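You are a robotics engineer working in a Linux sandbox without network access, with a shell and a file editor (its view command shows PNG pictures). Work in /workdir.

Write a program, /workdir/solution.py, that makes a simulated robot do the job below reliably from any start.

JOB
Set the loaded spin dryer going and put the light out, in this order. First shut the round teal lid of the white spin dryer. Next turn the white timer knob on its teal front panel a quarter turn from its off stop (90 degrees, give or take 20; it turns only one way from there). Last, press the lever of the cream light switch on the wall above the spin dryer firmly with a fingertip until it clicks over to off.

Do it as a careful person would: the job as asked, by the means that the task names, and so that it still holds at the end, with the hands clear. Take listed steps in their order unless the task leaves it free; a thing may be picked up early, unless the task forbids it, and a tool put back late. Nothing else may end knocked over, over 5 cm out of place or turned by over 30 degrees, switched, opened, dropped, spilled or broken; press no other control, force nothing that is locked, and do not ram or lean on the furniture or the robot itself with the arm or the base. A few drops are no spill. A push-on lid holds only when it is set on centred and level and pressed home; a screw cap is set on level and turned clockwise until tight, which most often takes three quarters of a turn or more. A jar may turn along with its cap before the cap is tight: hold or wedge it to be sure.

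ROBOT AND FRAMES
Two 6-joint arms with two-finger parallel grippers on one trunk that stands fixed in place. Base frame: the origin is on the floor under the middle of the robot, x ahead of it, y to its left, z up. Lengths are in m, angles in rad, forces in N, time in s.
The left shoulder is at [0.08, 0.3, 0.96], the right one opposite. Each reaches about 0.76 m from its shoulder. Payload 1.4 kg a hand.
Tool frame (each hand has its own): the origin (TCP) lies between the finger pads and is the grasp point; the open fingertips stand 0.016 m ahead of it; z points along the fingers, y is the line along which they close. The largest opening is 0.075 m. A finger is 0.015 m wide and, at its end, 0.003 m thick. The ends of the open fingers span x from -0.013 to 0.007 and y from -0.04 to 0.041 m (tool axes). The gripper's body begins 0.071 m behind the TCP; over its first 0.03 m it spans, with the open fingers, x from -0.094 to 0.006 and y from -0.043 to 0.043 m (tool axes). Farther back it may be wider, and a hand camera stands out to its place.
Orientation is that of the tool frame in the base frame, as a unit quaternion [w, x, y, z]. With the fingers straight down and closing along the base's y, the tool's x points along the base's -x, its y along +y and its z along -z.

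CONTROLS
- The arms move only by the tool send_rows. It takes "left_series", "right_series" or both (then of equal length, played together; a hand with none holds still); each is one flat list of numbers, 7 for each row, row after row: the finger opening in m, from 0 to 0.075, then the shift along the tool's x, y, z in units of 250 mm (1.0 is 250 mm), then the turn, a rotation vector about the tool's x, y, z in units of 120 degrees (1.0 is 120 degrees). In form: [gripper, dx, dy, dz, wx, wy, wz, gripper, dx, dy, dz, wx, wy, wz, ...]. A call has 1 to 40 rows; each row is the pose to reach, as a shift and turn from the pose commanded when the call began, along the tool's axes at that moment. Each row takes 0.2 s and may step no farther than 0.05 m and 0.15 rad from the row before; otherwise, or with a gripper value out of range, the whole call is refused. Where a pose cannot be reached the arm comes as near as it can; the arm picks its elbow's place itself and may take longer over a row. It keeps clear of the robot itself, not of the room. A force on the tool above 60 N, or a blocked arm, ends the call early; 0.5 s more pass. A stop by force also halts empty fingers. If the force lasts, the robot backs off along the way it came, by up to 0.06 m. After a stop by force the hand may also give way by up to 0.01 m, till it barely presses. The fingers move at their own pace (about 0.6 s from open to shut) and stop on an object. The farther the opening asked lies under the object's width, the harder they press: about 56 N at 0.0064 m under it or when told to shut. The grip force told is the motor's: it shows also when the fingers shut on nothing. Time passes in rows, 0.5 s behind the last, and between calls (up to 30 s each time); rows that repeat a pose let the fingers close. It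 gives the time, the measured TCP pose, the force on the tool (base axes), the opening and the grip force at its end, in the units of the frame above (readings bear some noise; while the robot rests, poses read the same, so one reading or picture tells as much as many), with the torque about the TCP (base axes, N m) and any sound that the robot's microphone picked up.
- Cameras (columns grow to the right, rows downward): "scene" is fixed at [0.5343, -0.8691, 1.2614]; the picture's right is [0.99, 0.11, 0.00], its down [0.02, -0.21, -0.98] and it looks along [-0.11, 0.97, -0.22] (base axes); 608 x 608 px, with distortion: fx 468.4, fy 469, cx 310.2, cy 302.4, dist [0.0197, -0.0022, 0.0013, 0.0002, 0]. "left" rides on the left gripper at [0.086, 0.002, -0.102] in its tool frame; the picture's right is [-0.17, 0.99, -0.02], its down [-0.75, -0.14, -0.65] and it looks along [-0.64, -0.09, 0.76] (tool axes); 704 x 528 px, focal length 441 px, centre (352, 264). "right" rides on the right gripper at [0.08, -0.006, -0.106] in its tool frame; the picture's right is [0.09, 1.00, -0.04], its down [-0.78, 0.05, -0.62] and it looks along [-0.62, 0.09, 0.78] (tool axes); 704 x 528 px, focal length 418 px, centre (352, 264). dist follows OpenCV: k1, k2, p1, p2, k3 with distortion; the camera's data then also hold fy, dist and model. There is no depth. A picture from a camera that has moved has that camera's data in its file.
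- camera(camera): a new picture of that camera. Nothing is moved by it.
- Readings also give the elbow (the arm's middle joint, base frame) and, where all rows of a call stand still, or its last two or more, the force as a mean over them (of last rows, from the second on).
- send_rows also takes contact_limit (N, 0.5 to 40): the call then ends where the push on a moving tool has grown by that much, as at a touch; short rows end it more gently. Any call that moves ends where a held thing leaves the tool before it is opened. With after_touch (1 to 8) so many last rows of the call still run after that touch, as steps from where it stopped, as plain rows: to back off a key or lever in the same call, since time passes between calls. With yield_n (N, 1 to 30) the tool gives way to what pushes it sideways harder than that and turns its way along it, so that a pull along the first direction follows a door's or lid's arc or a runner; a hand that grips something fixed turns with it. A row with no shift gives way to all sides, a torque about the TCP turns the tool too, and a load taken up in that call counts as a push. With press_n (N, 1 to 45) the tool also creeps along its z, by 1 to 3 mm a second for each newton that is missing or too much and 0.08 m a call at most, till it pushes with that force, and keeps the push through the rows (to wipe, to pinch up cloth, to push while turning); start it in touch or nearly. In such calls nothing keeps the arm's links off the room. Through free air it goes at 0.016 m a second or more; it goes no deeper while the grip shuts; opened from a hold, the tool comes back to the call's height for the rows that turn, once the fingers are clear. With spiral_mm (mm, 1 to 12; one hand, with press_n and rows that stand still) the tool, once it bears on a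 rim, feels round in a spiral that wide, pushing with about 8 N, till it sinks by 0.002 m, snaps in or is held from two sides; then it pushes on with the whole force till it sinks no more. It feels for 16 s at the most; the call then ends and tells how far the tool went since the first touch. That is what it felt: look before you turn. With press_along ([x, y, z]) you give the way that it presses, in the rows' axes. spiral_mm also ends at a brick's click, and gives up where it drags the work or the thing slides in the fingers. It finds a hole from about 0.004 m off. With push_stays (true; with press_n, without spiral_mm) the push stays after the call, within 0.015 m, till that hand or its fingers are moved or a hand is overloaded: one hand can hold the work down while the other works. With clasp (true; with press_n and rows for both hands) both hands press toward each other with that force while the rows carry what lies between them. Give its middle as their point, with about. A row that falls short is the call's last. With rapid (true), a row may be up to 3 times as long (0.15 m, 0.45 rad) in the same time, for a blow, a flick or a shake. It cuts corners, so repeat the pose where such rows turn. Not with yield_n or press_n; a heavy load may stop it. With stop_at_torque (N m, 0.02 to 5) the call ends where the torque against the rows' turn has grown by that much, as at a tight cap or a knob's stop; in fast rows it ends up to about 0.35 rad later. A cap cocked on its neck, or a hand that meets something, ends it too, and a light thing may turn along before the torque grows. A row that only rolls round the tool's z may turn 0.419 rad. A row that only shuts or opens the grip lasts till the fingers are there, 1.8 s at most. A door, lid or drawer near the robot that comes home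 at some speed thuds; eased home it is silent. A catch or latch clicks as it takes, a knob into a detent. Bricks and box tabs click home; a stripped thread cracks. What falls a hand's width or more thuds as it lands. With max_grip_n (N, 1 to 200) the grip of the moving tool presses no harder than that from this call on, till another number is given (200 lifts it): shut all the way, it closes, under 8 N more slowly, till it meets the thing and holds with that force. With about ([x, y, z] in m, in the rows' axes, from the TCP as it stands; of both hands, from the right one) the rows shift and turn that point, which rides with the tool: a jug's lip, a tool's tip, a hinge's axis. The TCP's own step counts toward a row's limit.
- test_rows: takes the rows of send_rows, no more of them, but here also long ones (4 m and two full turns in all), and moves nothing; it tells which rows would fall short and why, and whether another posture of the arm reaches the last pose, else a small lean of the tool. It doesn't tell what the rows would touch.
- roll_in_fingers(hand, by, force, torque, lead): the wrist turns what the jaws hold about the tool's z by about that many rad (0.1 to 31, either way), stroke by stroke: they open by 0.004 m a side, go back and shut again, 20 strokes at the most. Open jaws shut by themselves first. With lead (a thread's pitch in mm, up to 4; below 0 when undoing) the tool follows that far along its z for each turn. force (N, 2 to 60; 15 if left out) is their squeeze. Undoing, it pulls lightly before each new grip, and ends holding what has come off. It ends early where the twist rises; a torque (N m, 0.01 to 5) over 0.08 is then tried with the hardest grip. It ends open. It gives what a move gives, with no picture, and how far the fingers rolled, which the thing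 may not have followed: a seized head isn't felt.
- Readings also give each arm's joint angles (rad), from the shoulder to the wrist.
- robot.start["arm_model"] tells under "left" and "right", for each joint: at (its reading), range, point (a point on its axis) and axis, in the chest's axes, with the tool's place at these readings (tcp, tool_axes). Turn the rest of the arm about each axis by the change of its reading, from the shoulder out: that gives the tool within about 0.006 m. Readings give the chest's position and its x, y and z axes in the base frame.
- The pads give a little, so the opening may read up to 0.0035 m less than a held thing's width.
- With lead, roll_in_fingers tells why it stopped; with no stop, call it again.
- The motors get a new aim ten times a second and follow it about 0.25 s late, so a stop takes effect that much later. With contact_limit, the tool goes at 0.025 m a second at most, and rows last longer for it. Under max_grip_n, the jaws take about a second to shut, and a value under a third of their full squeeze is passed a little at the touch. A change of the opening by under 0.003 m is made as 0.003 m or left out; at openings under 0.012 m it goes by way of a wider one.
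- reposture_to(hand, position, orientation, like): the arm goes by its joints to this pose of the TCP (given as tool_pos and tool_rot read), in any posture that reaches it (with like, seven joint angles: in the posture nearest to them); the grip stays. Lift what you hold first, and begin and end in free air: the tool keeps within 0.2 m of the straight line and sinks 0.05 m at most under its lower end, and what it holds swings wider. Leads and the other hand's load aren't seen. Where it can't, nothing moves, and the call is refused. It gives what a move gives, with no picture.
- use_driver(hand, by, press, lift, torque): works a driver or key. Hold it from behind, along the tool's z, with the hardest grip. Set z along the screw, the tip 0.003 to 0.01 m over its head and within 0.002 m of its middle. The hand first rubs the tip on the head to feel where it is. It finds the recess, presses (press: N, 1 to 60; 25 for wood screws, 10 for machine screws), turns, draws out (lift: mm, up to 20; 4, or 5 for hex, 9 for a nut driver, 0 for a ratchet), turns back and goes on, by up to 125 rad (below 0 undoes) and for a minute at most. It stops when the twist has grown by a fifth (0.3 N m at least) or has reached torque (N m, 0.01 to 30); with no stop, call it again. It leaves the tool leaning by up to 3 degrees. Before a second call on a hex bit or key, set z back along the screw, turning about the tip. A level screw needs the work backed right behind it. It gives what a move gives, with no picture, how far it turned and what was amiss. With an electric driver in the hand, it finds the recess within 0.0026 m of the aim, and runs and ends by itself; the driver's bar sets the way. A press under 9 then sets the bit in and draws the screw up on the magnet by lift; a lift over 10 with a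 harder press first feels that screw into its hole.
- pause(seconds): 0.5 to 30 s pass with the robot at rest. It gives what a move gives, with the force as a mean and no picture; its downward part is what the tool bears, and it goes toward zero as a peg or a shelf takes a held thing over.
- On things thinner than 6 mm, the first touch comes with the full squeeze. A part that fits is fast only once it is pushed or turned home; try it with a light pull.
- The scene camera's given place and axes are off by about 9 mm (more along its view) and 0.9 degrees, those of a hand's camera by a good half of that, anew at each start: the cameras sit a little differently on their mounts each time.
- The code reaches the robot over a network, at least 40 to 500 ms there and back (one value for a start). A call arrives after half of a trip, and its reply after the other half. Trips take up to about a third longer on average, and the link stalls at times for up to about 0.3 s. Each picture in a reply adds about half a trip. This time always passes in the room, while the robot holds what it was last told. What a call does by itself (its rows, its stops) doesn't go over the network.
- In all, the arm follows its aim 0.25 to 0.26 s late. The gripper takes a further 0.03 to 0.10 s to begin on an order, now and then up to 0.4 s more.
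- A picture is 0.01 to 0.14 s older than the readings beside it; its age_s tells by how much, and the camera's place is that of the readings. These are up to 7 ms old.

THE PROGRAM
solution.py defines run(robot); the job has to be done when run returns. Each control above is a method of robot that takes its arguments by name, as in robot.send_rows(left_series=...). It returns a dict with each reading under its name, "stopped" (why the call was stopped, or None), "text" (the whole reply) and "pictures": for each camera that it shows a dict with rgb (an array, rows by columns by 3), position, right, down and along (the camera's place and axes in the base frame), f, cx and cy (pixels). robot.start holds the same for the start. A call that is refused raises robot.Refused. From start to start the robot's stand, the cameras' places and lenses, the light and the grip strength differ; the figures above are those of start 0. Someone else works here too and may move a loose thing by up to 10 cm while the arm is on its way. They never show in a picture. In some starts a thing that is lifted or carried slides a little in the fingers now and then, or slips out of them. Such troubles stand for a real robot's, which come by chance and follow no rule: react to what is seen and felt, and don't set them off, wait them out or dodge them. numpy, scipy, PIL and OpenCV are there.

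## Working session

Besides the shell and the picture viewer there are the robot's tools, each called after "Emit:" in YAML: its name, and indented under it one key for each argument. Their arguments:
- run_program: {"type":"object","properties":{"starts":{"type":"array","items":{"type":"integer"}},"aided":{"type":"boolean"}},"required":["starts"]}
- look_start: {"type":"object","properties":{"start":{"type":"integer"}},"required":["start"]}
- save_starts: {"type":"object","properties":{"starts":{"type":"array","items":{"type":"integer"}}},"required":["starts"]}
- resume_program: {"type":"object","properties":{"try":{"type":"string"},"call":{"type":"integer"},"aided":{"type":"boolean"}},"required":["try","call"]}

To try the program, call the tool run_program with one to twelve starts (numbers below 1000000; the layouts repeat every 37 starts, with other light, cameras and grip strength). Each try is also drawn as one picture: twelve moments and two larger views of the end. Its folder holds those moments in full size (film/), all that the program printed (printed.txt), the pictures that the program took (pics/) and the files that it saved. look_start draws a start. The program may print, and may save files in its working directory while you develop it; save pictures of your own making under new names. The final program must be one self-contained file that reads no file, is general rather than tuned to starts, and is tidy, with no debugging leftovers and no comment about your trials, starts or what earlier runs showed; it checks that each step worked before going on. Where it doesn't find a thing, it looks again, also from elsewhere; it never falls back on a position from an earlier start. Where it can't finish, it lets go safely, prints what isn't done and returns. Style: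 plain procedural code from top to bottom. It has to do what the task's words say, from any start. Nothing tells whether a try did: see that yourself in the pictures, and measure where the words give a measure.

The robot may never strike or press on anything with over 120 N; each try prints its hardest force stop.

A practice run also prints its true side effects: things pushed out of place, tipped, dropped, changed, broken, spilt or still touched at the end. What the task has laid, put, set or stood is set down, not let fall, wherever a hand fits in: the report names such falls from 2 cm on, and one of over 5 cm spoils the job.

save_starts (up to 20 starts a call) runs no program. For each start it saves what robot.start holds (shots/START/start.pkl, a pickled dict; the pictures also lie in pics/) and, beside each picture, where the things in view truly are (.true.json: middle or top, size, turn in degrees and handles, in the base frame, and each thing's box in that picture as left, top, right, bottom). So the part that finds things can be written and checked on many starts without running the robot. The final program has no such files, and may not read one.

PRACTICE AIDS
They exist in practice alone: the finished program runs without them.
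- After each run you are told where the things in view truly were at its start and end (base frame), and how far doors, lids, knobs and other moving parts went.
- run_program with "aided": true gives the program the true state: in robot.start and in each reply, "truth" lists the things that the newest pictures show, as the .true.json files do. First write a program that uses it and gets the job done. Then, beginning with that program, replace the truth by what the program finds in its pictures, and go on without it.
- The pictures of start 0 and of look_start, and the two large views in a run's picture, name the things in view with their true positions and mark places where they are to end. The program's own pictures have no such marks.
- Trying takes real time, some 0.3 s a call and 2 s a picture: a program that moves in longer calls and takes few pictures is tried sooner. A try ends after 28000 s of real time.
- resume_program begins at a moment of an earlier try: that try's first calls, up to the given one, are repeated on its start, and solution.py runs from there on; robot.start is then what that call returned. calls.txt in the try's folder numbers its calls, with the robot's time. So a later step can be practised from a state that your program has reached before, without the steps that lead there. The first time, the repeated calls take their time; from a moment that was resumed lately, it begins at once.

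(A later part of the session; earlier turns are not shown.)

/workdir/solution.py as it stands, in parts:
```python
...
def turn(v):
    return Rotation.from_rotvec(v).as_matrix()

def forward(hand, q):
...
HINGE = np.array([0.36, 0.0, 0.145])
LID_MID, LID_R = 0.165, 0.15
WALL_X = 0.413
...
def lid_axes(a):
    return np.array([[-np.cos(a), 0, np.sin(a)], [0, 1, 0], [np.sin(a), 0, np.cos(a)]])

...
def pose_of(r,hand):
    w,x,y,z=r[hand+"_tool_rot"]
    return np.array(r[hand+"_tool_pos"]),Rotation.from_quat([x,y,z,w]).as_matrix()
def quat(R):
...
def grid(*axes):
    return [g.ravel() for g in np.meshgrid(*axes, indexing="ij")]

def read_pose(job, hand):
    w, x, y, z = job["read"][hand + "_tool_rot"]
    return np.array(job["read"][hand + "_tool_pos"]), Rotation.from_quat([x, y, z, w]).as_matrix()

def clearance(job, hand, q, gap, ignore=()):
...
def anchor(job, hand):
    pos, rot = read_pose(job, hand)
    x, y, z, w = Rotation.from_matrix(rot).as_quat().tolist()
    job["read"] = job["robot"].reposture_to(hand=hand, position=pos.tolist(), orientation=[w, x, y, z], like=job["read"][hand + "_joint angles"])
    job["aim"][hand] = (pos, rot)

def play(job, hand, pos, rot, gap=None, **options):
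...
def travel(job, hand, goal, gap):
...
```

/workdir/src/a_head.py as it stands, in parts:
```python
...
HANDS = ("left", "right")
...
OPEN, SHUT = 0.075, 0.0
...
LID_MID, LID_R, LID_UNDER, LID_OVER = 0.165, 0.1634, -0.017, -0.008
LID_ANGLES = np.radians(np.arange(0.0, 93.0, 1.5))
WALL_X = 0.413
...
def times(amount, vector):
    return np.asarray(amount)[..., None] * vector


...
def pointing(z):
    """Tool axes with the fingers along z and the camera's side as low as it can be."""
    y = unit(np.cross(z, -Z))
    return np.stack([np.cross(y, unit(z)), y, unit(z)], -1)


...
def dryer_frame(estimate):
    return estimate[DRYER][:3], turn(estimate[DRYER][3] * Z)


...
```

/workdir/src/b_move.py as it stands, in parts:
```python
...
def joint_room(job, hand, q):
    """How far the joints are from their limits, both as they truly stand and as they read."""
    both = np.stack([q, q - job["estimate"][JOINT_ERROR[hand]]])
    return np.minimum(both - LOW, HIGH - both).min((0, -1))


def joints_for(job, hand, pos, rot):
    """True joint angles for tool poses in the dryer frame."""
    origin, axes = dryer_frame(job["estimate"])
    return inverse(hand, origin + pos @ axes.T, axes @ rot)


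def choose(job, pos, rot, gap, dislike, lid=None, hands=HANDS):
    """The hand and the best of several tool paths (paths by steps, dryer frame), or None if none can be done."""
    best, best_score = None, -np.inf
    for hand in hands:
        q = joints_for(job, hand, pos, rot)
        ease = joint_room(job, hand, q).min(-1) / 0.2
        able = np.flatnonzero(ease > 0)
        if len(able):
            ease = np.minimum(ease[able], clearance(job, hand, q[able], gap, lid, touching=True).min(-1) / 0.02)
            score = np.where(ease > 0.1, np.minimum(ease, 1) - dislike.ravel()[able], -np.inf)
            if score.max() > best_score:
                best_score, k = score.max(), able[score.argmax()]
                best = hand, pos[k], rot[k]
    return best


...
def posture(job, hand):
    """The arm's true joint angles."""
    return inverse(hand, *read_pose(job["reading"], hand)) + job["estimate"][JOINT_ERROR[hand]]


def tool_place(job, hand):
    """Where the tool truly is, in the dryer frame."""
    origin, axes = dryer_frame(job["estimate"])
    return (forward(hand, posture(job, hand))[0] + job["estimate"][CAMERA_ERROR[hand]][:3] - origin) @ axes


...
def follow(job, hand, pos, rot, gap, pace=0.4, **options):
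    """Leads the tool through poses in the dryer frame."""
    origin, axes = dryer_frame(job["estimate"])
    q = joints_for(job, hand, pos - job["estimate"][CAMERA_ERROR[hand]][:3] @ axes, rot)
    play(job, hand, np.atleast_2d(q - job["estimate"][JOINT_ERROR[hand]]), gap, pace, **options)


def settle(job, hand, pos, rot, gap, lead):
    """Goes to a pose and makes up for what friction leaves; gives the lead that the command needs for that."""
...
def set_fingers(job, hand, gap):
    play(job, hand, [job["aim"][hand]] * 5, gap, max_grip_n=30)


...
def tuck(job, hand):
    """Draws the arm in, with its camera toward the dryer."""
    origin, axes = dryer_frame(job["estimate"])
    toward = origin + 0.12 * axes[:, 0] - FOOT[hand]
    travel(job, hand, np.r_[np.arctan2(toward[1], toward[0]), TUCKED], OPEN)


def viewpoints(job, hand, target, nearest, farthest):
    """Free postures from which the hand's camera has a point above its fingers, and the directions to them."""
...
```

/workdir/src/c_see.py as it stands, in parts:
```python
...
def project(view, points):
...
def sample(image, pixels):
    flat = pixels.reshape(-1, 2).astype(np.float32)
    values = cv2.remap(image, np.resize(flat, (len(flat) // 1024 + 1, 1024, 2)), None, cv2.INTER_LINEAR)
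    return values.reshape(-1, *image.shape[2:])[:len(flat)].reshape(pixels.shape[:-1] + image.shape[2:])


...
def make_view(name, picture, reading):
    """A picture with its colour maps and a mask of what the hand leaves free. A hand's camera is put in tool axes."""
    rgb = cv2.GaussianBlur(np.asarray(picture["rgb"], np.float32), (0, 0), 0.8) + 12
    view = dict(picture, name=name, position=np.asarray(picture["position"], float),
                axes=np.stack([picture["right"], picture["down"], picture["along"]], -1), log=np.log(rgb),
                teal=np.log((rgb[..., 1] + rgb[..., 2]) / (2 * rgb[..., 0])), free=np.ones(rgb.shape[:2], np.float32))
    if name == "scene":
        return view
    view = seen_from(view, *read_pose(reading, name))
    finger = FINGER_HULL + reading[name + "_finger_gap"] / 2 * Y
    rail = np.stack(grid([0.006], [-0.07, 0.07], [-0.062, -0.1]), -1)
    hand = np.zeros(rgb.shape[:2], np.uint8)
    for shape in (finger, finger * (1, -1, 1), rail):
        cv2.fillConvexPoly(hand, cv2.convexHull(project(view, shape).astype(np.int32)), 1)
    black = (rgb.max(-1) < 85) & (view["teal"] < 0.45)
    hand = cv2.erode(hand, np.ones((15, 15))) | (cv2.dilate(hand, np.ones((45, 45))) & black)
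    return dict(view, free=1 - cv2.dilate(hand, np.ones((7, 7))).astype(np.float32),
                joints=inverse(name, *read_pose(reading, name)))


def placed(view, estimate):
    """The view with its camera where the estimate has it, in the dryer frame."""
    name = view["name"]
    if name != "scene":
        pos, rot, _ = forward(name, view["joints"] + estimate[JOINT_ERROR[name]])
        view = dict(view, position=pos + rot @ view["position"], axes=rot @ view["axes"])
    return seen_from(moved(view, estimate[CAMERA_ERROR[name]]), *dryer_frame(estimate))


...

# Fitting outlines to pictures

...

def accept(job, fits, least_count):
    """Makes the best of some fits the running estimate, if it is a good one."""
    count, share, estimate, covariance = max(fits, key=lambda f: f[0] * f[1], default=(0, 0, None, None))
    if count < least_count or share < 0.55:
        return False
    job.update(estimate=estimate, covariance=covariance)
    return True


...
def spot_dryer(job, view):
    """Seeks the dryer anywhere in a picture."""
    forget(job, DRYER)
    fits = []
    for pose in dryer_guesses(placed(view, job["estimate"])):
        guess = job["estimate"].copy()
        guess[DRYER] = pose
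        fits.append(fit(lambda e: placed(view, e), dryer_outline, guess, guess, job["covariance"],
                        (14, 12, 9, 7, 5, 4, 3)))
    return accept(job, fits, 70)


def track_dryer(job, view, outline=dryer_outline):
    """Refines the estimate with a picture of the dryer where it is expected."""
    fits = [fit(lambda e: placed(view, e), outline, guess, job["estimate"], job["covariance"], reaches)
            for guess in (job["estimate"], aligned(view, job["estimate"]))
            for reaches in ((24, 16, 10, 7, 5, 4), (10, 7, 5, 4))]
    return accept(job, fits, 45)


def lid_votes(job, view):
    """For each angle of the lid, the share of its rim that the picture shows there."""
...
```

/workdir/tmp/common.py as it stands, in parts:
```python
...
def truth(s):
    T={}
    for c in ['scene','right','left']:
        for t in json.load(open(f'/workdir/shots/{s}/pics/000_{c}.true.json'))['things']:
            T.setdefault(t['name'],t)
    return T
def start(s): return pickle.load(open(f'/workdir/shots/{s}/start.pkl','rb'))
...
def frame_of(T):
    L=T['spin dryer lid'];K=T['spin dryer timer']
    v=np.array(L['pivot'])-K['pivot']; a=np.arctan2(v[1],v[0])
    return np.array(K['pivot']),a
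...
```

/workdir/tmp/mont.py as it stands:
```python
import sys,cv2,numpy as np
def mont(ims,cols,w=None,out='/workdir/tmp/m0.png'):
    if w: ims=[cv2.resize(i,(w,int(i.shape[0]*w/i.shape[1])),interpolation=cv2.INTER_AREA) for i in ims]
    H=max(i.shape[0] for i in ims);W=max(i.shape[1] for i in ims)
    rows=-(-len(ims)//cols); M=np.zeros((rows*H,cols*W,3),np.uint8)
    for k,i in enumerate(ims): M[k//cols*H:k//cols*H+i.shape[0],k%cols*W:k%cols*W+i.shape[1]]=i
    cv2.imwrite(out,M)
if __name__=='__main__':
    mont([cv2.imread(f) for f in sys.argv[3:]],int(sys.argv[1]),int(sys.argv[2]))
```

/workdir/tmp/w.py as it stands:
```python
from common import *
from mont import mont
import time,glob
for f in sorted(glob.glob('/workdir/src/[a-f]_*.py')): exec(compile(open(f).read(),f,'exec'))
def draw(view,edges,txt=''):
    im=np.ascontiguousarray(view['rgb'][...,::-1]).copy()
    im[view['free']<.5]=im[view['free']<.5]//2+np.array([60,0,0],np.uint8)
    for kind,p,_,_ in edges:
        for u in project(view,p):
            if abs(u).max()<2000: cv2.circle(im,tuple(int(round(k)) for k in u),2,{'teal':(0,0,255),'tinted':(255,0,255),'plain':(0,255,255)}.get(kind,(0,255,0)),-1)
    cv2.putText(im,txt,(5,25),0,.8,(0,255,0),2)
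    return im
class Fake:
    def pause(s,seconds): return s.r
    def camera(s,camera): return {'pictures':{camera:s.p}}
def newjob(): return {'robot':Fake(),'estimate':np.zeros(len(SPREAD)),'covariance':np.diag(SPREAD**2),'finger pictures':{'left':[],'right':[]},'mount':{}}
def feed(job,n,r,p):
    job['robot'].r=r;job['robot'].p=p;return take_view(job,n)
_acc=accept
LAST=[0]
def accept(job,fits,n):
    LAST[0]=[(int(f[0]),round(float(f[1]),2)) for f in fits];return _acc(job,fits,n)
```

```bash
cd /workdir/src
python3 - <<'EOF'
s=open('c_see.py').read()
s=s.replace('''def accept(job, fits, least_count):''','''def accept(job, fits, least_count, least_share):''').replace("share < 0.55","share < least_share")
s=s.replace("return accept(job, fits, 70)","return accept(job, fits, 90, 0.8)").replace("return accept(job, fits, 45)","return accept(job, fits, 40, 0.65)")
s+='''def find_dryer(job):
    """Seeks the dryer with the scene camera, and then with each tucked hand swung from side to side."""
    for hand in HANDS:
        anchor(job, hand)
        play(job, hand, [np.r_[job["aim"][hand][0], TUCKED]], OPEN)
    if spot_dryer(job, take_view(job, "scene")):
        return
    for hand, inward in (("right", 1), ("left", -1)):
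        for swing in (0.5, 1.0, 0.0, -0.5):
            play(job, hand, [np.r_[inward * swing, TUCKED]], OPEN)
            if spot_dryer(job, take_view(job, hand)):
                return
    raise RuntimeError("the spin dryer is not to be seen")


def read_lid(job):
    """Measures the lid's angle with all three cameras, with the arms out of the way."""
    votes = 0
    for hand in HANDS:
        tuck(job, hand)
    for name in ("scene", *HANDS):
        view = take_view(job, name)
        if track_dryer(job, view) or name == "scene":
            votes = votes + lid_votes(job, view)
    if votes.max() < 0.3:
        raise RuntimeError("the lid is not to be seen")
    job["lid"] = LID_ANGLES[votes.argmax()]


def survey(job, hand):
    """Looks at the dryer in unlike postures, which tells the errors of the arm's joint readings."""
    postures, directions = viewpoints(job, hand, np.array([0.1, 0.0, 0.08]), 0.34, 0.6)
    postures = postures[(directions[:, 0] < -0.45) & (directions[:, 2] > 0.25)]
    used, good = [posture(job, hand)], 0
    while good < 2 and len(used) <= min(5, len(postures)):
        novelty = np.linalg.norm(postures[:, None] - np.array(used), axis=-1).min(1)
        used.append(postures[novelty.argmax()])
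        travel(job, hand, used[-1], OPEN)
        good += track_dryer(job, take_view(job, hand))
    tuck(job, hand)


'''
open('c_see.py','w').write(s)
EOF
cat > d_lid.py <<'EOF'
# The lid

def hook_poses(bearing, slant, side, angle, overlap):
    """Poses of the open hand astride the lid's rim, at a bearing round it from its front."""
    outward = times(np.cos(bearing), X) + times(np.sin(bearing), Y)
    z = times(np.sin(slant), Z) - times(np.cos(slant), outward)
    behind = times(np.cos(slant), Z) + times(np.sin(slant), outward)
    y = times(side, behind)
    rear_tip = LID_MID * X + times(LID_R - overlap, outward) + 0.02 * Z
    pos = rear_tip - OPEN / 2 * behind - FINGERTIP[2] * z
    pos, y, z = ((lid_axes(angle) @ v[..., None])[..., 0] for v in (pos, y, z))
    return HINGE + pos, np.stack([np.cross(y, z), y, z], -1)


def lower_lid(job):
    """Puts a finger behind the raised lid and draws it forward till its top can be reached."""
    bearing, slant, side = (v[:, None] for v in grid([-1.25, -1.05, -0.85, 0.85, 1.05, 1.25],
                                                     [0.1, 0.25, 0.4, 0.55], [-1, 1]))
    angles = np.r_[[job["lid"]] * 2, np.linspace(job["lid"], 0.6, 7), 0.65, 0.65]
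    overlaps = np.r_[-0.05, -0.01, [0.035] * 8, -0.07]
    dislike = abs(abs(bearing) - 1.05) + abs(slant - 0.4)
    plan = choose(job, *hook_poses(bearing, slant, side, angles, overlaps), OPEN, dislike, angles)
    if plan is None:
        raise RuntimeError("the lid's rim is out of reach")
    hand, pos, rot = plan
    travel(job, hand, joints_for(job, hand, pos[0], rot[0]), OPEN)
    follow(job, hand, pos[:3], rot[:3], OPEN)
    follow(job, hand, pos[3:], rot[3:], OPEN)
    job["lid"] = angles[-1]


def press_lid(job, overshoot):
    """Pushes the lid down with the shut fingers; tells whether they came down to the top of a shut lid."""
    across, heading, slope = (v[:, None] for v in grid([-0.05, 0.0, 0.05], np.radians(np.arange(-90, 91, 15)),
                                                       [0.5, 0.65, 0.8, 0.95]))
    angles = np.r_[np.linspace(job["lid"] + 0.25, 0.0, 7), 0.3]
    tips = HINGE + (lid_axes(angles) @ (0.25 * X + times(across, Y))[..., None])[..., 0]
    rot = pointing(times(np.cos(heading), X) + times(np.sin(heading), Y) - times(np.tan(slope - 0.3 * angles), Z))
    plan = choose(job, tips - rot @ FINGERTIP, rot, SHUT, abs(slope - 0.8), np.minimum(angles, job["lid"]))
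    if plan is None:
        raise RuntimeError("the lid's top is out of reach")
    hand, pos, rot = plan
    travel(job, hand, joints_for(job, hand, pos[0], rot[0]), SHUT)
    follow(job, hand, pos[:-1], rot[:-1], SHUT)
    follow(job, hand, pos[-2] - overshoot * Z, rot[-2], SHUT, pace=0.2)
    height = tool_place(job, hand)[2] - pos[-2, 2]
    follow(job, hand, pos[-2:], rot[-2:], SHUT)
    job["lid"] = max(height, 0.0) / 0.25
    return height < 0.012


def shut_lid(job):
    for overshoot in (0.04, 0.04, 0.06, 0.09, 0.12):
        felt_shut = False
        if job["lid"] > np.radians(50):
            lower_lid(job)
        else:
            felt_shut = press_lid(job, overshoot)
        read_lid(job)
        if felt_shut and job["lid"] < np.radians(4):
            return
    raise RuntimeError("the lid does not stay shut")


EOF
cat > e_knob.py <<'EOF'
# The timer knob

def knob_angle(job, view):
    """How far the knob's red mark stands clockwise from the off stop on its left, or None if it is not seen."""
    view = placed(view, job["estimate"])
    radius, angle = grid(np.linspace(0.008, 0.016, 9), np.radians(np.arange(360)))
    pixels = project(view, times(radius * np.cos(angle), Y) + times(radius * np.sin(angle), Z) - KNOB_HEIGHT * X)
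    teal = sample(view["teal"], pixels)
    red = np.maximum(np.median(teal) - teal - 0.2, 0) * sample(view["free"], pixels)
    mark = (red * np.exp(1j * (angle - np.pi / 2))).sum()
    if red.sum() < 5 or abs(mark) < 0.9 * red.sum():
        return None
    return np.angle(mark) + np.pi / 2


def plan_stroke(job, span):
    """The hand and its poses for going in to the knob, turning it by span and drawing back."""
    slant, middle, roll = (v[:, None] for v in grid(np.radians(np.arange(10, 46, 5)),
                                                    np.radians(np.arange(-180, 180, 10)), [0, np.pi]))
    angles = middle + span * np.r_[-0.5, -0.5, np.linspace(-0.5, 0.5, 9), 0.5]
    stand_off = np.r_[0.07, 0.035, np.zeros(9), 0.06]
    rot = turn(times(angles, X)) @ pointing(X - times(np.tan(slant), Z)) @ turn(times(roll, Z))
    pos = -0.015 * X - rot @ PADS - times(stand_off, rot[..., 2])
    return choose(job, pos, rot, OPEN, slant)


def read_knob(job, hand):
    """Measures the knob's angle from where the hand stands, or else from other places."""
    postures, directions = viewpoints(job, hand, np.zeros(3), 0.2, 0.35)
    for elsewhere in (None, *postures[directions[:, 0].argsort()[:15:5]]):
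        if elsewhere is not None:
            travel(job, hand, elsewhere, OPEN)
        view = take_view(job, hand)
        angle = knob_angle(job, view) if track_dryer(job, view, panel_outline) else None
        if angle is not None:
            return angle
    raise RuntimeError("the timer knob's mark is not to be seen")


def turn_knob(job, hand, pos, rot):
    """Grips the knob, turns it and lets go. The hand goes in only if it sees the panel, and turns only if it holds."""
    travel(job, hand, joints_for(job, hand, pos[0], rot[0]), OPEN)
    if not track_dryer(job, take_view(job, hand), panel_outline):
        return
    lead = settle(job, hand, pos[1], rot[1], OPEN, np.zeros(3))
    lead = settle(job, hand, pos[2], rot[2], OPEN, lead)
    set_fingers(job, hand, SHUT)
    holds = abs(job["reading"][hand + "_finger_gap"] - 2 * KNOB_FACE_R) < 0.007
    if holds:
        follow(job, hand, pos[3:-1] + lead / 2, rot[3:-1], SHUT)
    set_fingers(job, hand, OPEN)
    out = -1 if holds else 0
    follow(job, hand, pos[out], rot[out], OPEN)


def set_timer(job):
    left_to_turn = np.pi / 2
    for _ in range(7):
        plan = plan_stroke(job, left_to_turn) or plan_stroke(job, left_to_turn / 2)
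        if plan is None:
            raise RuntimeError("the timer knob is out of reach")
        turn_knob(job, *plan)
        left_to_turn = np.pi / 2 - read_knob(job, plan[0])
        if abs(left_to_turn) < np.radians(9):
            tuck(job, plan[0])
            return
    raise RuntimeError(f"the timer knob stands at {90 - np.degrees(left_to_turn):.0f} degrees")


EOF
cat > f_switch.py <<'EOF'
def switch_off(job):
    S = np.array([0.408, 0.14, 0.575])
    hand = "left"
    postures, directions = viewpoints(job, hand, np.array([WALL_X, 0.1, 0.55]), 0.3, 0.45)
    travel(job, hand, postures[directions[:, 0].argmin()], OPEN)
    take_view(job, hand)
    heading, rise = (v[:, None] for v in grid(np.radians(np.arange(-60, 61, 5)), np.radians(np.arange(-20, 41, 5))))
    rot = pointing(times(np.cos(heading), X) + times(np.sin(heading), Y) + times(np.tan(rise), Z)).repeat(5, 1)
    tips = S - 0.007 * X + times([0.025, 0.025, 0.025, -0.02, -0.02], Z) - times([0.07, 0.03, 0, 0, 0.05], rot[..., 2])
    hand, pos, rot = choose(job, tips - rot @ FINGERTIP, rot, SHUT, 0.3 * abs(heading) + abs(rise))
    travel(job, hand, joints_for(job, hand, pos[0], rot[0]), OPEN)
    take_view(job, hand)
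    follow(job, hand, pos[1], rot[1], SHUT)
    take_view(job, hand)
    follow(job, hand, pos[0], rot[0], SHUT)


EOF
cat > g_run.py <<'EOF'
def run(robot):
    job = {"robot": robot, "reading": robot.start, "aim": {}, "lid": np.radians(60), "mount": {},
           "estimate": np.zeros(len(SPREAD)), "covariance": np.diag(SPREAD ** 2),
           "finger pictures": {hand: [make_view(hand, robot.start["pictures"][hand], robot.start)["log"]]
                               for hand in HANDS}}
    find_dryer(job)
    read_lid(job)
    for hand in HANDS:
        survey(job, hand)
    shut_lid(job)
    set_timer(job)
    switch_off(job)
    for hand in HANDS:
        tuck(job, hand)
EOF
cat > ../dev/dbg.py <<'EOF'


import pickle, traceback
np.set_printoptions(precision=3, suppress=True, linewidth=220)
LOG = []
def _truth(job):
    t = job["reading"].get("truth")
    if not t: return ""
    T = {x["name"]: x for x in (t["things"] if isinstance(t, dict) else t)}
    return [T[k]["now"] if k in T else None for k in ["spin dryer lid", "spin dryer timer", "sink light switch"]]
def _wrap(name, after=None, before=None):
    f = globals().get(name)
    if f is None: return
    def g(*a, **k):
        if before: before(*a, **k)
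        r = f(*a, **k)
        if after: after(r, *a, **k)
        return r
    globals()[name] = g
def _play(r, job, hand, aims, gap, *a, **k):
    R = job["reading"]; o, D = dryer_frame(job["estimate"])
    err = (read_pose(R, hand)[0] - forward(hand, job["aim"][hand])[0]) @ D
    extra = {k: v for k, v in R.items() if not k.startswith(("left", "right", "chest", "time", "text", "pictures", "truth", "stopped"))}
    lines = [l for l in R["text"].split("\n") if not l.startswith(("left", "right", "chest", "time"))]
    print("   ", hand[0], "t", R["time_s"], "at", tool_place(job, hand), "lag", (err * 1000).round(), "F", (R[hand + "_contact_force"] @ D).round(), "g", R[hand + "_finger_gap"], _truth(job), extra or "", lines or "")
_wrap("play", _play)
def _view(v, job, name):
    LOG.append(dict(view={k: x for k, x in v.items() if k not in ("log", "teal", "free", "rgb", "yellow")}, png=cv2.imencode(".png", v["rgb"])[1], reading={k: x for k, x in job["reading"].items() if k != "pictures"},
                    free=np.packbits(v["free"] > 0.5), estimate=job["estimate"].copy(), covariance=job["covariance"].copy(), lid=job["lid"], where=[f.name for f in traceback.extract_stack() if f.name not in ("g", "_view")][3:]))
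    print("  view", len(LOG) - 1, name)
_wrap("take_view", _view)
_E = [0]
def _acc0(job, *a): _E[0] = [tool_place(job, h) for h in HANDS] + [job["estimate"][SWITCH].copy()]
def _acc(r, job, fits, *a):
    b = max(fits, key=lambda f: f[0] * f[1], default=(0, 0))
    print("  fit", r, b[0], round(b[1], 2), "jump", *[((tool_place(job, h) - e) * 1000).round() for h, e in zip(HANDS, _E[0])], "dryer", job["estimate"][:4], "sw", job["estimate"][SWITCH])
    LOG[-1]["after"] = job["estimate"].copy()
_wrap("accept", _acc, _acc0)
def _choose(r, job, pos, rot, gap, dislike, lid=None, **k):
    if r is None: return print("  choose NONE")
    q = joints_for(job, *r)
    print("  choose", r[0], "z", r[2][0][:, 2], "x", r[2][0][:, 0], "joint %.2f" % joint_room(job, r[0], q).min(), "room %.3f" % clearance(job, r[0], q, gap, lid, True).min())
_wrap("choose", _choose)
_wrap("read_lid", lambda r, job: print("LID", np.degrees(job["lid"]).round(1), _truth(job)))
_wrap("read_knob", lambda r, job, h: print("KNOB", np.degrees(r).round(1), _truth(job)))
_wrap("press_lid", lambda r, job, o: print("felt", r, round(job["lid"] * 0.25, 4)))
for _n in ["survey", "lower_lid", "press_lid", "turn_knob", "switch_off", "press_lever", "back_off"]:
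    _wrap(_n, None, lambda *a, _n=_n, **k: print(_n))
for _n in ["lever_votes", "press_lever", "read_lever"]:
    _wrap(_n, lambda r, *a, _n=_n, **k: print(_n, "->", r))
_run = run
def run(robot):
    try: _run(robot)
    finally: pickle.dump(LOG, open("log.pkl", "wb"))
EOF
cat > ../build.sh <<'EOF'
#!/bin/bash
cd /workdir
cat src/[a-g]_*.py > solution.py
[ "$1" = final ] || cat dev/dbg.py >> solution.py
python3 -m py_compile solution.py && wc -l solution.py
EOF
chmod +x ../build.sh; ../build.sh
cd ../tmp
cat > sim.py <<'EOF'
# kinematic dry run of all the planning, on all layouts, with random joint offsets
exec(open('w.py').read())
import sys
class Kin:
    Refused=ValueError
    def __init__(s,d):
        s.start=d;s.r={k:v for k,v in d.items() if k!='pictures'};s.p={h:read_pose(d,h) for h in HANDS};s.r['stopped']=None;s.rows=0;s.worst=1
    def out(s):
        for h in HANDS:
            x,y,z,w=Rotation.from_matrix(s.p[h][1]).as_quat();s.r[h+'_tool_pos']=list(s.p[h][0]);s.r[h+'_tool_rot']=[w,x,y,z]
        return dict(s.r)
    def pause(s,seconds): return s.out()
    def reposture_to(s,**k): return s.out()
    def send_rows(s,left_series=None,right_series=None,**k):
        h='left' if left_series else 'right';rows=np.reshape(left_series or right_series,(-1,7));s.rows+=len(rows)
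        p,R=s.p[h];P=np.r_[[p],p+rows[:,1:4]@R.T*.25];RR=np.r_[[R],R@turn(rows[:,4:]*np.radians(120))]
        assert np.linalg.norm(np.diff(P,axis=0),axis=1).max()<.05 and Rotation.from_matrix(RR[:-1].transpose(0,2,1)@RR[1:]).magnitude().max()<.15
        s.p[h]=P[-1],RR[-1];s.r[h+'_finger_gap']=.038 if rows[-1,0]==0 and s.knob else rows[-1,0]
        return s.out()
take_view=lambda job,n:None
track_dryer=lambda *a:True
track_switch=lambda *a:True
_ch=choose;INFO=[]
def choose(job,pos,rot,gap,dislike,lid=None,**k):
    r=_ch(job,pos,rot,gap,dislike,lid,**k)
    if r is None: INFO.append('NONE');return r
    q=joints_for(job,*r);z=r[2][len(q)//2][:,2]
    INFO.append('%s h%3d p%3d j%.2f c%.3f'%(r[0][0],np.degrees(np.arctan2(z[1],z[0])),np.degrees(np.arcsin(z[2])),joint_room(job,r[0],q).min(),clearance(job,r[0],q,gap,lid,True).min()));return r
rng=np.random.default_rng(int(sys.argv[1]))
for s in range(37):
    d=start(s);T=truth(s);o,a=frame_of(T);job=newjob();rb=job['robot']=Kin(d);rb.knob=False
    job.update(reading=d,aim={},lid=np.radians(rng.uniform(40,92)));job['way back']={};job['estimate'][:4]=np.r_[o+rng.normal(size=3)*.008,a];job['estimate'][25:]=rng.normal(size=12)*SPREAD[25:]*.8
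    job['estimate'][SWITCH]=.408,.14,.575
    INFO.clear();t=time.time();l0=job['lid']
    try:
        for h in HANDS: anchor(job,h);play(job,h,[np.r_[job['aim'][h][0],TUCKED]],OPEN)
        for h in HANDS: tuck(job,h)
        for h in HANDS: survey(job,h)
        if job['lid']>np.radians(50): lower_lid(job)
        else: INFO.append(' '*24)
        for h in HANDS: tuck(job,h)
        press_lid(job,.04)
        for h in HANDS: tuck(job,h)
        rb.knob=True
        plan=plan_stroke(job,np.pi/2) or plan_stroke(job,np.pi/4);turn_knob(job,*plan);tuck(job,plan[0]);rb.knob=False
        if 'press_lever' in globals():
            plan=plan_press(job);travel(job,plan[0],joints_for(job,plan[0],plan[1][0],plan[2][0]),OPEN)
        else: switch_off(job)
        for h in HANDS: tuck(job,h)
    except (RuntimeError,TypeError,ValueError) as e: INFO.append('ERR '+str(e))
    print('%2d %2d'%(s,np.degrees(l0)),' | '.join(INFO),rb.rows,'%.1fs'%(time.time()-t))
EOF
python3 sim.py 0
```

```text
935 solution.py
 0 73 l h-60 p-14 j0.33 c0.020 | l h-90 p-49 j0.31 c0.016 | r h 11 p-28 j0.13 c0.018 | l h-29 p  5 j0.27 c0.033 389 0.6s
 1 84 l h-54 p-11 j0.21 c0.016 | l h-90 p-40 j0.60 c0.011 | r h  9 p-23 j0.13 c0.027 | l h-25 p 10 j0.22 c0.038 400 0.6s
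 2 47                          | l h-90 p-39 j0.35 c0.006 | r h  9 p-11 j0.09 c0.037 | l h-40 p  5 j0.26 c0.021 343 0.9s
 3 44                          | l h-90 p-48 j0.54 c0.013 | r h 11 p-28 j0.10 c0.018 | l h-20 p  0 j0.24 c0.045 319 0.6s
 4 55 NONE | ERR the lid's rim is out of reach 122 0.8s
 5 67 l h-59 p-12 j0.29 c0.020 | l h-90 p-49 j0.41 c0.016 | r h 13 p-32 j0.02 c0.009 | l h-19 p  5 j0.23 c0.045 376 0.9s
 6 86 NONE | ERR the lid's rim is out of reach 122 0.8s
 7 79 l h-60 p-15 j0.24 c0.020 | l h-90 p-49 j0.62 c0.016 | r h 11 p-28 j0.14 c0.018 | l h-25 p  0 j0.23 c0.039 386 0.9s
 8 68 l h-59 p-12 j0.18 c0.020 | l h-90 p-49 j0.79 c0.016 | r h 13 p-21 j0.17 c0.027 | l h-14 p  0 j0.31 c0.051 394 0.9s
 9 82 l h-61 p-16 j0.24 c0.020 | l h-90 p-49 j0.77 c0.016 | r h 13 p-21 j0.14 c0.027 | l h-14 p  0 j0.31 c0.051 405 0.9s
10 90 l h-41 p-14 j0.18 c0.012 | l h-90 p-49 j0.62 c0.016 | NONE | r h 16 p-25 j0.14 c0.018 | l h-20 p  0 j0.22 c0.045 349 0.9s
11 78 l h-60 p-15 j0.42 c0.020 | l h-90 p-40 j0.56 c0.011 | r h 11 p-28 j0.08 c0.018 | l h-25 p 10 j0.25 c0.038 393 0.6s
12 69 l h-59 p-13 j0.27 c0.020 | l h-90 p-49 j0.55 c0.016 | r h 11 p-28 j0.23 c0.018 | l h-14 p  5 j0.21 c0.051 393 0.9s
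13 77 l h-60 p-15 j0.50 c0.020 | l h-90 p-40 j0.36 c0.011 | r h 11 p-28 j0.06 c0.018 | l h-29 p 15 j0.29 c0.031 390 0.9s
14 56 l h-58 p -9 j0.37 c0.020 | l h-90 p-40 j0.53 c0.011 | r h 11 p-28 j0.17 c0.018 | l h-35 p 10 j0.22 c0.026 387 0.5s
15 71 l h-59 p-13 j0.29 c0.020 | l h-90 p-49 j0.72 c0.016 | NONE | r h 24 p-26 j0.10 c0.009 | l h-14 p  0 j0.26 c0.051 333 1.2s
16 56 l h-58 p -9 j0.43 c0.020 | l h-90 p-49 j0.42 c0.016 | r h 13 p-15 j0.14 c0.032 | l h-25 p  5 j0.27 c0.039 390 0.6s
17 62 l h-58 p-11 j0.33 c0.020 | l h-90 p-49 j0.91 c0.016 | NONE | r h 11 p-28 j0.18 c0.018 | l h-14 p  0 j0.21 c0.051 313 0.9s
18 62 l h-58 p-11 j0.29 c0.020 | l h-90 p-49 j0.75 c0.016 | NONE | r h 16 p-25 j0.22 c0.018 | l h-14 p  0 j0.26 c0.051 351 1.3s
19 60 l h-58 p-10 j0.22 c0.020 | l h-90 p-49 j0.74 c0.016 | r h 19 p-29 j0.07 c0.009 | l h-14 p  0 j0.21 c0.051 371 1.3s
20 75 l h-60 p-14 j0.39 c0.020 | l h-90 p-49 j0.30 c0.016 | r h 13 p-32 j0.03 c0.009 | l h-29 p  5 j0.26 c0.033 381 1.3s
21 73 l h-60 p-14 j0.22 c0.020 | l h-90 p-49 j1.11 c0.016 | NONE | r h 24 p-26 j0.06 c0.009 | l h-14 p  0 j0.28 c0.051 343 1.3s
22 82 l h-61 p-16 j0.26 c0.020 | l h-90 p-49 j0.49 c0.016 | r h 13 p-21 j0.18 c0.027 | l h-19 p  5 j0.27 c0.045 394 1.0s
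23 44                          | l h-90 p-48 j0.35 c0.013 | r h 16 p-25 j0.17 c0.018 | l h-14 p  5 j0.24 c0.051 336 0.9s
24 75 l h-60 p-14 j0.36 c0.020 | l h-90 p-49 j0.29 c0.016 | r h 11 p-28 j0.16 c0.018 | l h-29 p  5 j0.27 c0.033 392 0.6s
25 49                          | l h-90 p-39 j0.26 c0.006 | r h 16 p-25 j0.09 c0.018 | l h-29 p 10 j0.25 c0.032 349 0.9s
26 70 NONE | ERR the lid's rim is out of reach 124 0.8s
27 90 l h-41 p-14 j0.10 c0.013 | l h-90 p-49 j0.55 c0.016 | r h 19 p-29 j0.04 c0.009 | l h-14 p  5 j0.20 c0.051 413 1.7s
28 48                          | l h-90 p-39 j0.42 c0.006 | r h 13 p-21 j0.12 c0.027 | l h-35 p  5 j0.23 c0.027 355 1.3s
29 43                          | l h-90 p-40 j0.62 c0.008 | r h 10 p-17 j0.13 c0.032 | l h-29 p  5 j0.25 c0.033 329 0.6s
30 68 l h-59 p-12 j0.41 c0.020 | l h-90 p-40 j0.51 c0.011 | r h 13 p-21 j0.21 c0.027 | l h-35 p 10 j0.23 c0.026 394 0.6s
31 86 l h-54 p-11 j0.16 c0.016 | l h-90 p-40 j0.59 c0.011 | r h 16 p-25 j0.10 c0.018 | l h-25 p 10 j0.25 c0.038 407 0.6s
32 62 NONE | ERR the lid's rim is out of reach 126 0.8s
33 66 l h-59 p-12 j0.27 c0.020 | l h-90 p-49 j0.65 c0.016 | r h 13 p-32 j0.12 c0.009 | l h-25 p  0 j0.28 c0.039 371 1.3s
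34 75 l h-60 p-14 j0.42 c0.020 | l h-90 p-49 j0.28 c0.016 | r h 11 p-28 j0.10 c0.018 | l h-29 p  5 j0.27 c0.033 386 0.6s
35 88 l h-54 p-12 j0.20 c0.014 | l h-90 p-40 j0.57 c0.011 | r h  9 p-23 j0.19 c0.027 | l h-29 p 10 j0.25 c0.032 413 0.5s
36 86 l h-54 p-11 j0.11 c0.016 | l h-90 p-49 j0.24 c0.016 | r h  9 p-23 j0.21 c0.027 | l h-35 p  5 j0.23 c0.027 410 0.6s
```

```bash
cd /workdir/src; wc -l *
python3 - <<'EOF'
s=open('d_lid.py').read()
a=s.index('def hook_poses');b=s.index('    if plan is None:\n        raise RuntimeError("the lid\'s rim')
s=s[:a]+'''def hook_poses(bearing, skew, slant, side, angle, overlap):
    """Poses of the open hand astride the lid's rim, at a bearing round it from its front."""
    outward, back = (times(np.cos(b), X) + times(np.sin(b), Y) for b in (bearing, bearing + skew))
    z = times(np.sin(slant), Z) - times(np.cos(slant), back)
    behind = times(np.cos(slant), Z) + times(np.sin(slant), back)
    rear_tip = LID_MID * X + times(LID_R - overlap, outward) + 0.02 * Z
    pos = rear_tip - OPEN / 2 * behind - FINGERTIP[2] * z
    pos, y, z = ((lid_axes(angle) @ v[..., None])[..., 0] for v in (pos, times(side, behind), z))
    return HINGE + pos, np.stack([np.cross(y, z), y, z], -1)


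def lower_lid(job):
    """Puts a finger behind the raised lid and draws it forward till its top can be reached."""
    bearing, skew, slant, side = (v[:, None] for v in grid(np.outer([-1, 1], [0.65, 0.85, 1.05, 1.25]),
                                                           [-0.6, -0.3, 0.0, 0.3], [0.0, 0.2, 0.4], [-1, 1]))
    angles = np.r_[[job["lid"]] * 2, np.linspace(job["lid"], 0.62, 7), 0.66, 0.66]
    overlaps = np.r_[-0.05, -0.01, [0.035] * 8, -0.05]
    dislike = 0.5 * (abs(abs(bearing) - 1.05) + abs(skew) + abs(slant - 0.4))
    plan = choose(job, *hook_poses(bearing, skew, slant, side, angles, overlaps), OPEN, dislike, angles)
'''+s[b:]
a=s.index('    across, heading, slope =');b=s.index('    if plan is None:\n        raise RuntimeError("the lid\'s top')
s=s[:a]+'''    across, heading, slope, roll = (v[:, None] for v in grid([-0.07, 0.07], np.radians(np.arange(-90, 91, 15)),
                                                             [0.6, 0.8, 1.0, 1.2], np.linspace(-1.5, 1.5, 7)))
    angles = np.r_[np.linspace(job["lid"] + 0.25, 0.0, 7), 0.3]
    tips = HINGE + (lid_axes(angles) @ (0.24 * X + times(across, Y))[..., None])[..., 0]
    fingers = times(np.cos(heading), X) + times(np.sin(heading), Y) - times(np.tan(slope - 0.3 * angles), Z)
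    rot = pointing(fingers) @ turn(times(roll, Z))
    dislike = 0.5 * abs(slope - 1.0) + 0.1 * abs(roll) + 0.1 * abs(heading)
    plan = choose(job, tips - rot @ FINGERTIP, rot, SHUT, dislike, np.minimum(angles, job["lid"]))
'''+s[b:]
s=s.replace("/ 0.25\n","/ 0.24\n")
open('d_lid.py','w').write(s)
EOF
cd ../tmp; sed -i "s/INFO.append('%s h%3d p%3d j%.2f c%.3f'%(r\[0\]\[0\],/mm=np.minimum(q-LOW,HIGH-q);INFO.append('%s h%3d p%3d j%.2f c%.3f'%(r[0][0]+'%2d,%d'%np.unravel_index(mm.argmin(),mm.shape),/" sim.py; python3 sim.py 1
```

```text
  137 a_head.py
  208 b_move.py
  372 c_see.py
   64 d_lid.py
   69 e_knob.py
   17 f_switch.py
   14 g_run.py
  881 total
 0 66 l 8,3 h-61 p-14 j0.44 c0.022 | l 0,2 h-90 p-52 j0.36 c0.021 | r 0,3 h 11 p-28 j0.15 c0.018 | l 2,2 h-25 p  5 j0.24 c0.039 383 0.6s
 1 46                          | l 0,2 h-75 p-51 j0.19 c0.017 | r11,4 h 11 p-28 j0.12 c0.018 | l 2,2 h-40 p  5 j0.23 c0.021 343 0.9s
 2 80 l 8,3 h-63 p-17 j0.64 c0.022 | l 0,2 h-75 p-52 j0.27 c0.020 | r11,4 h  7 p-12 j0.12 c0.037 | l 2,2 h-35 p 10 j0.29 c0.026 405 1.2s
 3 82 l10,2 h-63 p-18 j0.39 c0.022 | l 0,2 h-90 p-52 j0.68 c0.021 | r 0,3 h 11 p-28 j0.09 c0.018 | l 2,2 h-20 p  0 j0.23 c0.045 384 0.9s
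 4 54 l 8,2 h-40 p-24 j0.38 c0.022 | l 0,3 h-90 p-52 j0.74 c0.021 | l 2,3 h-26 p-37 j0.02 c0.014 | l 0,4 h  0 p  0 j0.51 c0.029 412 2.9s
 5 52 l 8,3 h-60 p-11 j0.49 c0.022 | l 0,2 h-90 p-52 j0.35 c0.021 | r 0,3 h 13 p-32 j0.03 c0.009 | l 2,2 h-25 p  5 j0.24 c0.039 365 0.6s
 6 72 l10,1 h-46 p-43 j0.19 c0.017 | l 6,2 h-75 p-52 j0.57 c0.023 | l11,3 h-18 p-41 j0.03 c0.015 | l 0,4 h  0 p  0 j0.51 c0.029 417 2.9s
 7 79 l10,2 h-63 p-17 j0.38 c0.022 | l 0,2 h-90 p-52 j0.57 c0.021 | r 0,3 h 11 p-28 j0.16 c0.018 | l 2,2 h-14 p  5 j0.21 c0.051 389 1.2s
 8 56 l10,2 h-60 p-12 j0.27 c0.022 | l 0,2 h-90 p-52 j0.75 c0.021 | r11,4 h 16 p-25 j0.21 c0.018 | l 2,2 h-14 p  0 j0.23 c0.051 388 1.2s
 9 80 l10,2 h-63 p-18 j0.32 c0.022 | l 0,2 h-90 p-52 j0.76 c0.021 | r 0,3 h 13 p-21 j0.15 c0.027 | l 2,2 h-14 p  0 j0.25 c0.051 402 1.2s
10 76 l 8,3 h-62 p-16 j0.58 c0.022 | l 0,2 h-90 p-52 j0.61 c0.021 | NONE | r 2,3 h 11 p-28 j0.16 c0.014 | l 2,2 h-25 p  0 j0.27 c0.039 326 0.6s
11 54 l10,2 h-60 p-11 j0.40 c0.022 | l 0,2 h-90 p-52 j0.32 c0.021 | r 0,3 h 11 p-28 j0.12 c0.018 | l 2,2 h-29 p  5 j0.20 c0.033 371 0.6s
12 59 l10,2 h-60 p-12 j0.24 c0.022 | l 0,2 h-90 p-52 j0.84 c0.021 | r 0,3 h 16 p-25 j0.19 c0.018 | l 2,2 h -5 p  0 j0.21 c0.038 397 1.9s
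13 68 l 8,3 h-61 p-15 j0.54 c0.022 | l 0,2 h-90 p-52 j0.22 c0.021 | r11,4 h 13 p-32 j0.07 c0.009 | l 2,2 h-29 p  5 j0.23 c0.033 382 0.6s
14 42                          | l 0,2 h-75 p-51 j0.28 c0.020 | r11,4 h 16 p-25 j0.15 c0.018 | l 2,2 h-25 p 10 j0.23 c0.038 331 1.2s
15 53 l 8,3 h-60 p-11 j0.48 c0.022 | l 0,2 h-90 p-52 j0.78 c0.021 | NONE | r10,4 h 19 p-29 j0.19 c0.009 | l 0,4 h-14 p  0 j0.25 c0.051 322 1.0s
16 64 l 8,3 h-61 p-14 j0.44 c0.022 | l 0,2 h-90 p-52 j0.60 c0.021 | r11,3 h 13 p-15 j0.13 c0.032 | l 2,2 h-25 p  0 j0.22 c0.039 390 0.6s
17 72 l 8,3 h-62 p-16 j0.51 c0.022 | l 0,2 h-90 p-52 j0.77 c0.021 | r10,4 h 13 p-32 j0.08 c0.009 | l 2,2 h-14 p  0 j0.25 c0.051 365 0.6s
18 90 l 8,3 h-55 p-13 j0.14 c0.004 | l 0,2 h-90 p-52 j0.74 c0.021 | NONE | r11,4 h 16 p-25 j0.20 c0.018 | l 2,2 h-20 p  0 j0.24 c0.045 364 2.0s
19 60 l10,2 h-60 p-13 j0.28 c0.022 | l 0,2 h-90 p-52 j0.76 c0.021 | r10,3 h 19 p-29 j0.09 c0.009 | l 2,2 h-14 p  0 j0.20 c0.051 374 1.7s
20 73 l 8,3 h-62 p-16 j0.48 c0.022 | l 0,2 h-90 p-52 j0.40 c0.021 | NONE | r 0,3 h 16 p-25 j0.25 c0.018 | l 2,2 h-25 p  5 j0.26 c0.039 358 1.6s
21 50 l10,2 h-59 p-10 j0.48 c0.022 | l 0,2 h-90 p-52 j0.94 c0.021 | NONE | r11,4 h 16 p-25 j0.14 c0.017 | l 0,4 h-14 p  0 j0.26 c0.051 317 1.1s
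22 65 l10,2 h-61 p-14 j0.44 c0.022 | l 0,2 h-90 p-52 j0.42 c0.021 | r11,4 h 11 p-28 j0.22 c0.018 | l 2,2 h-25 p  5 j0.26 c0.039 384 0.6s
23 68 l10,2 h-61 p-15 j0.32 c0.022 | l 0,2 h-90 p-52 j0.62 c0.021 | r11,4 h 16 p-25 j0.18 c0.018 | l 2,2 h-25 p  0 j0.25 c0.039 390 1.7s
24 64 l 8,3 h-61 p-14 j0.50 c0.022 | l 0,2 h-75 p-52 j0.41 c0.023 | r11,4 h 13 p-21 j0.15 c0.027 | l 2,2 h-25 p 10 j0.28 c0.038 387 0.6s
25 56 l10,2 h-60 p-12 j0.50 c0.022 | l 0,2 h-90 p-52 j0.24 c0.021 | r11,4 h 16 p-25 j0.10 c0.018 | l 2,2 h-20 p 10 j0.21 c0.045 390 1.0s
26 61 l 8,2 h-41 p-26 j0.35 c0.022 | l 6,2 h-90 p-52 j0.73 c0.021 | l 2,3 h-26 p-37 j0.02 c0.014 | l 0,4 h  0 p  0 j0.52 c0.029 421 3.1s
27 45                          | l 0,2 h-90 p-51 j0.43 c0.023 | r11,4 h 19 p-29 j0.04 c0.009 | l 2,2 h-20 p  0 j0.20 c0.045 315 0.6s
28 56 l 8,3 h-60 p-12 j0.53 c0.022 | l 0,2 h-75 p-52 j0.30 c0.023 | r11,4 h 13 p-21 j0.16 c0.027 | l 2,2 h-29 p 10 j0.27 c0.032 383 0.6s
29 81 l10,2 h-63 p-18 j0.50 c0.022 | l 0,2 h-90 p-52 j0.37 c0.021 | r 0,3 h  9 p-23 j0.17 c0.027 | l 2,2 h-29 p  5 j0.26 c0.033 394 0.6s
30 41                          | l 0,2 h-75 p-51 j0.28 c0.021 | r 0,3 h 13 p-21 j0.22 c0.027 | l 2,2 h-25 p 10 j0.20 c0.038 326 1.2s
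31 48                          | l 0,2 h-75 p-50 j0.41 c0.016 | r11,4 h 13 p-32 j0.13 c0.009 | l 2,2 h-19 p  5 j0.24 c0.045 328 1.3s
32 65 l 8,2 h-42 p-28 j0.32 c0.022 | l 6,2 h-90 p-52 j0.66 c0.021 | l 0,4 h-26 p-37 j0.03 c0.014 | l 0,4 h  0 p  0 j0.48 c0.029 436 3.0s
33 89 l 8,3 h-47 p-20 j0.31 c0.010 | l 0,2 h-90 p-52 j0.86 c0.021 | NONE | r 0,3 h 20 p-22 j0.10 c0.018 | l 2,2 h-10 p  0 j0.34 c0.046 383 2.1s
34 79 l 8,3 h-63 p-17 j0.53 c0.022 | l 0,2 h-75 p-52 j0.39 c0.023 | r11,4 h 11 p-28 j0.12 c0.018 | l 2,2 h-35 p  5 j0.23 c0.027 387 0.6s
35 68 l 8,3 h-61 p-15 j0.50 c0.022 | l 0,2 h-75 p-52 j0.28 c0.023 | r11,4 h  9 p-23 j0.19 c0.027 | l 2,2 h-35 p 10 j0.26 c0.026 390 0.6s
36 78 l10,2 h-62 p-17 j0.49 c0.022 | l 0,2 h-90 p-52 j0.28 c0.021 | r 0,3 h 10 p-17 j0.17 c0.032 | l 2,2 h-35 p  5 j0.21 c0.027 394 0.6s
```

```bash
cd /workdir/src
python3 - <<'EOF'
import re
def sub(f,a,b):
    s=open(f).read();assert a in s,(f,a);open(f,'w').write(s.replace(a,b))
sub('b_move.py','def choose(job, pos, rot, gap, dislike, lid=None, hands=HANDS):','def choose(job, pos, rot, gap, dislike, lid=None, least_ease=0.15):')
sub('b_move.py','    for hand in hands:\n        q = joints_for','    for hand in HANDS:\n        q = joints_for')
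sub('b_move.py','ease > 0.1,','ease > least_ease,')
sub('b_move.py','np.flatnonzero(ease > 0)','np.flatnonzero(ease > least_ease)')
sub('e_knob.py','def plan_stroke(job, span):','def plan_stroke(job, span, least_ease):')
sub('e_knob.py','choose(job, pos, rot, OPEN, slant)','choose(job, pos, rot, OPEN, slant, least_ease=least_ease)')
sub('e_knob.py','plan = plan_stroke(job, left_to_turn) or plan_stroke(job, left_to_turn / 2)','''plan = (plan_stroke(job, left_to_turn, 0.5) or plan_stroke(job, np.clip(left_to_turn, -0.85, 0.85), 0.3)
                or plan_stroke(job, np.clip(left_to_turn, -0.55, 0.55), 0.1))''')
sub('d_lid.py','[0.0, 0.2, 0.4], [-1, 1]','[0.2, 0.4, 0.55], [-1, 1]')
sub('a_head.py','np.arange(0.0, 93.0, 1.5)','np.arange(0.0, 89.0, 1.5)')
sub('../tmp/sim.py','plan_stroke(job,np.pi/2) or plan_stroke(job,np.pi/4)','plan_stroke(job,np.pi/2,.5) or plan_stroke(job,.85,.3) or plan_stroke(job,.55,.1)')
sub('../tmp/w.py','def accept(job,fits,n):','def accept(job,fits,*n):')
sub('../tmp/w.py','_acc(job,fits,n)','_acc(job,fits,*n)')
EOF
cat > ../tmp/ed.py <<'EOF'
def sub(f,a,b):
    f='/workdir/src/'+f
    s=open(f).read();assert s.count(a)==1,(f,a,s.count(a));open(f,'w').write(s.replace(a,b))
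def cut(f,a,b,new):
    f='/workdir/src/'+f
    s=open(f).read();i=s.index(a);j=s.index(b,i+1) if b else len(s);open(f,'w').write(s[:i]+new+s[j:])
EOF
../build.sh
```

```text
937 solution.py
```

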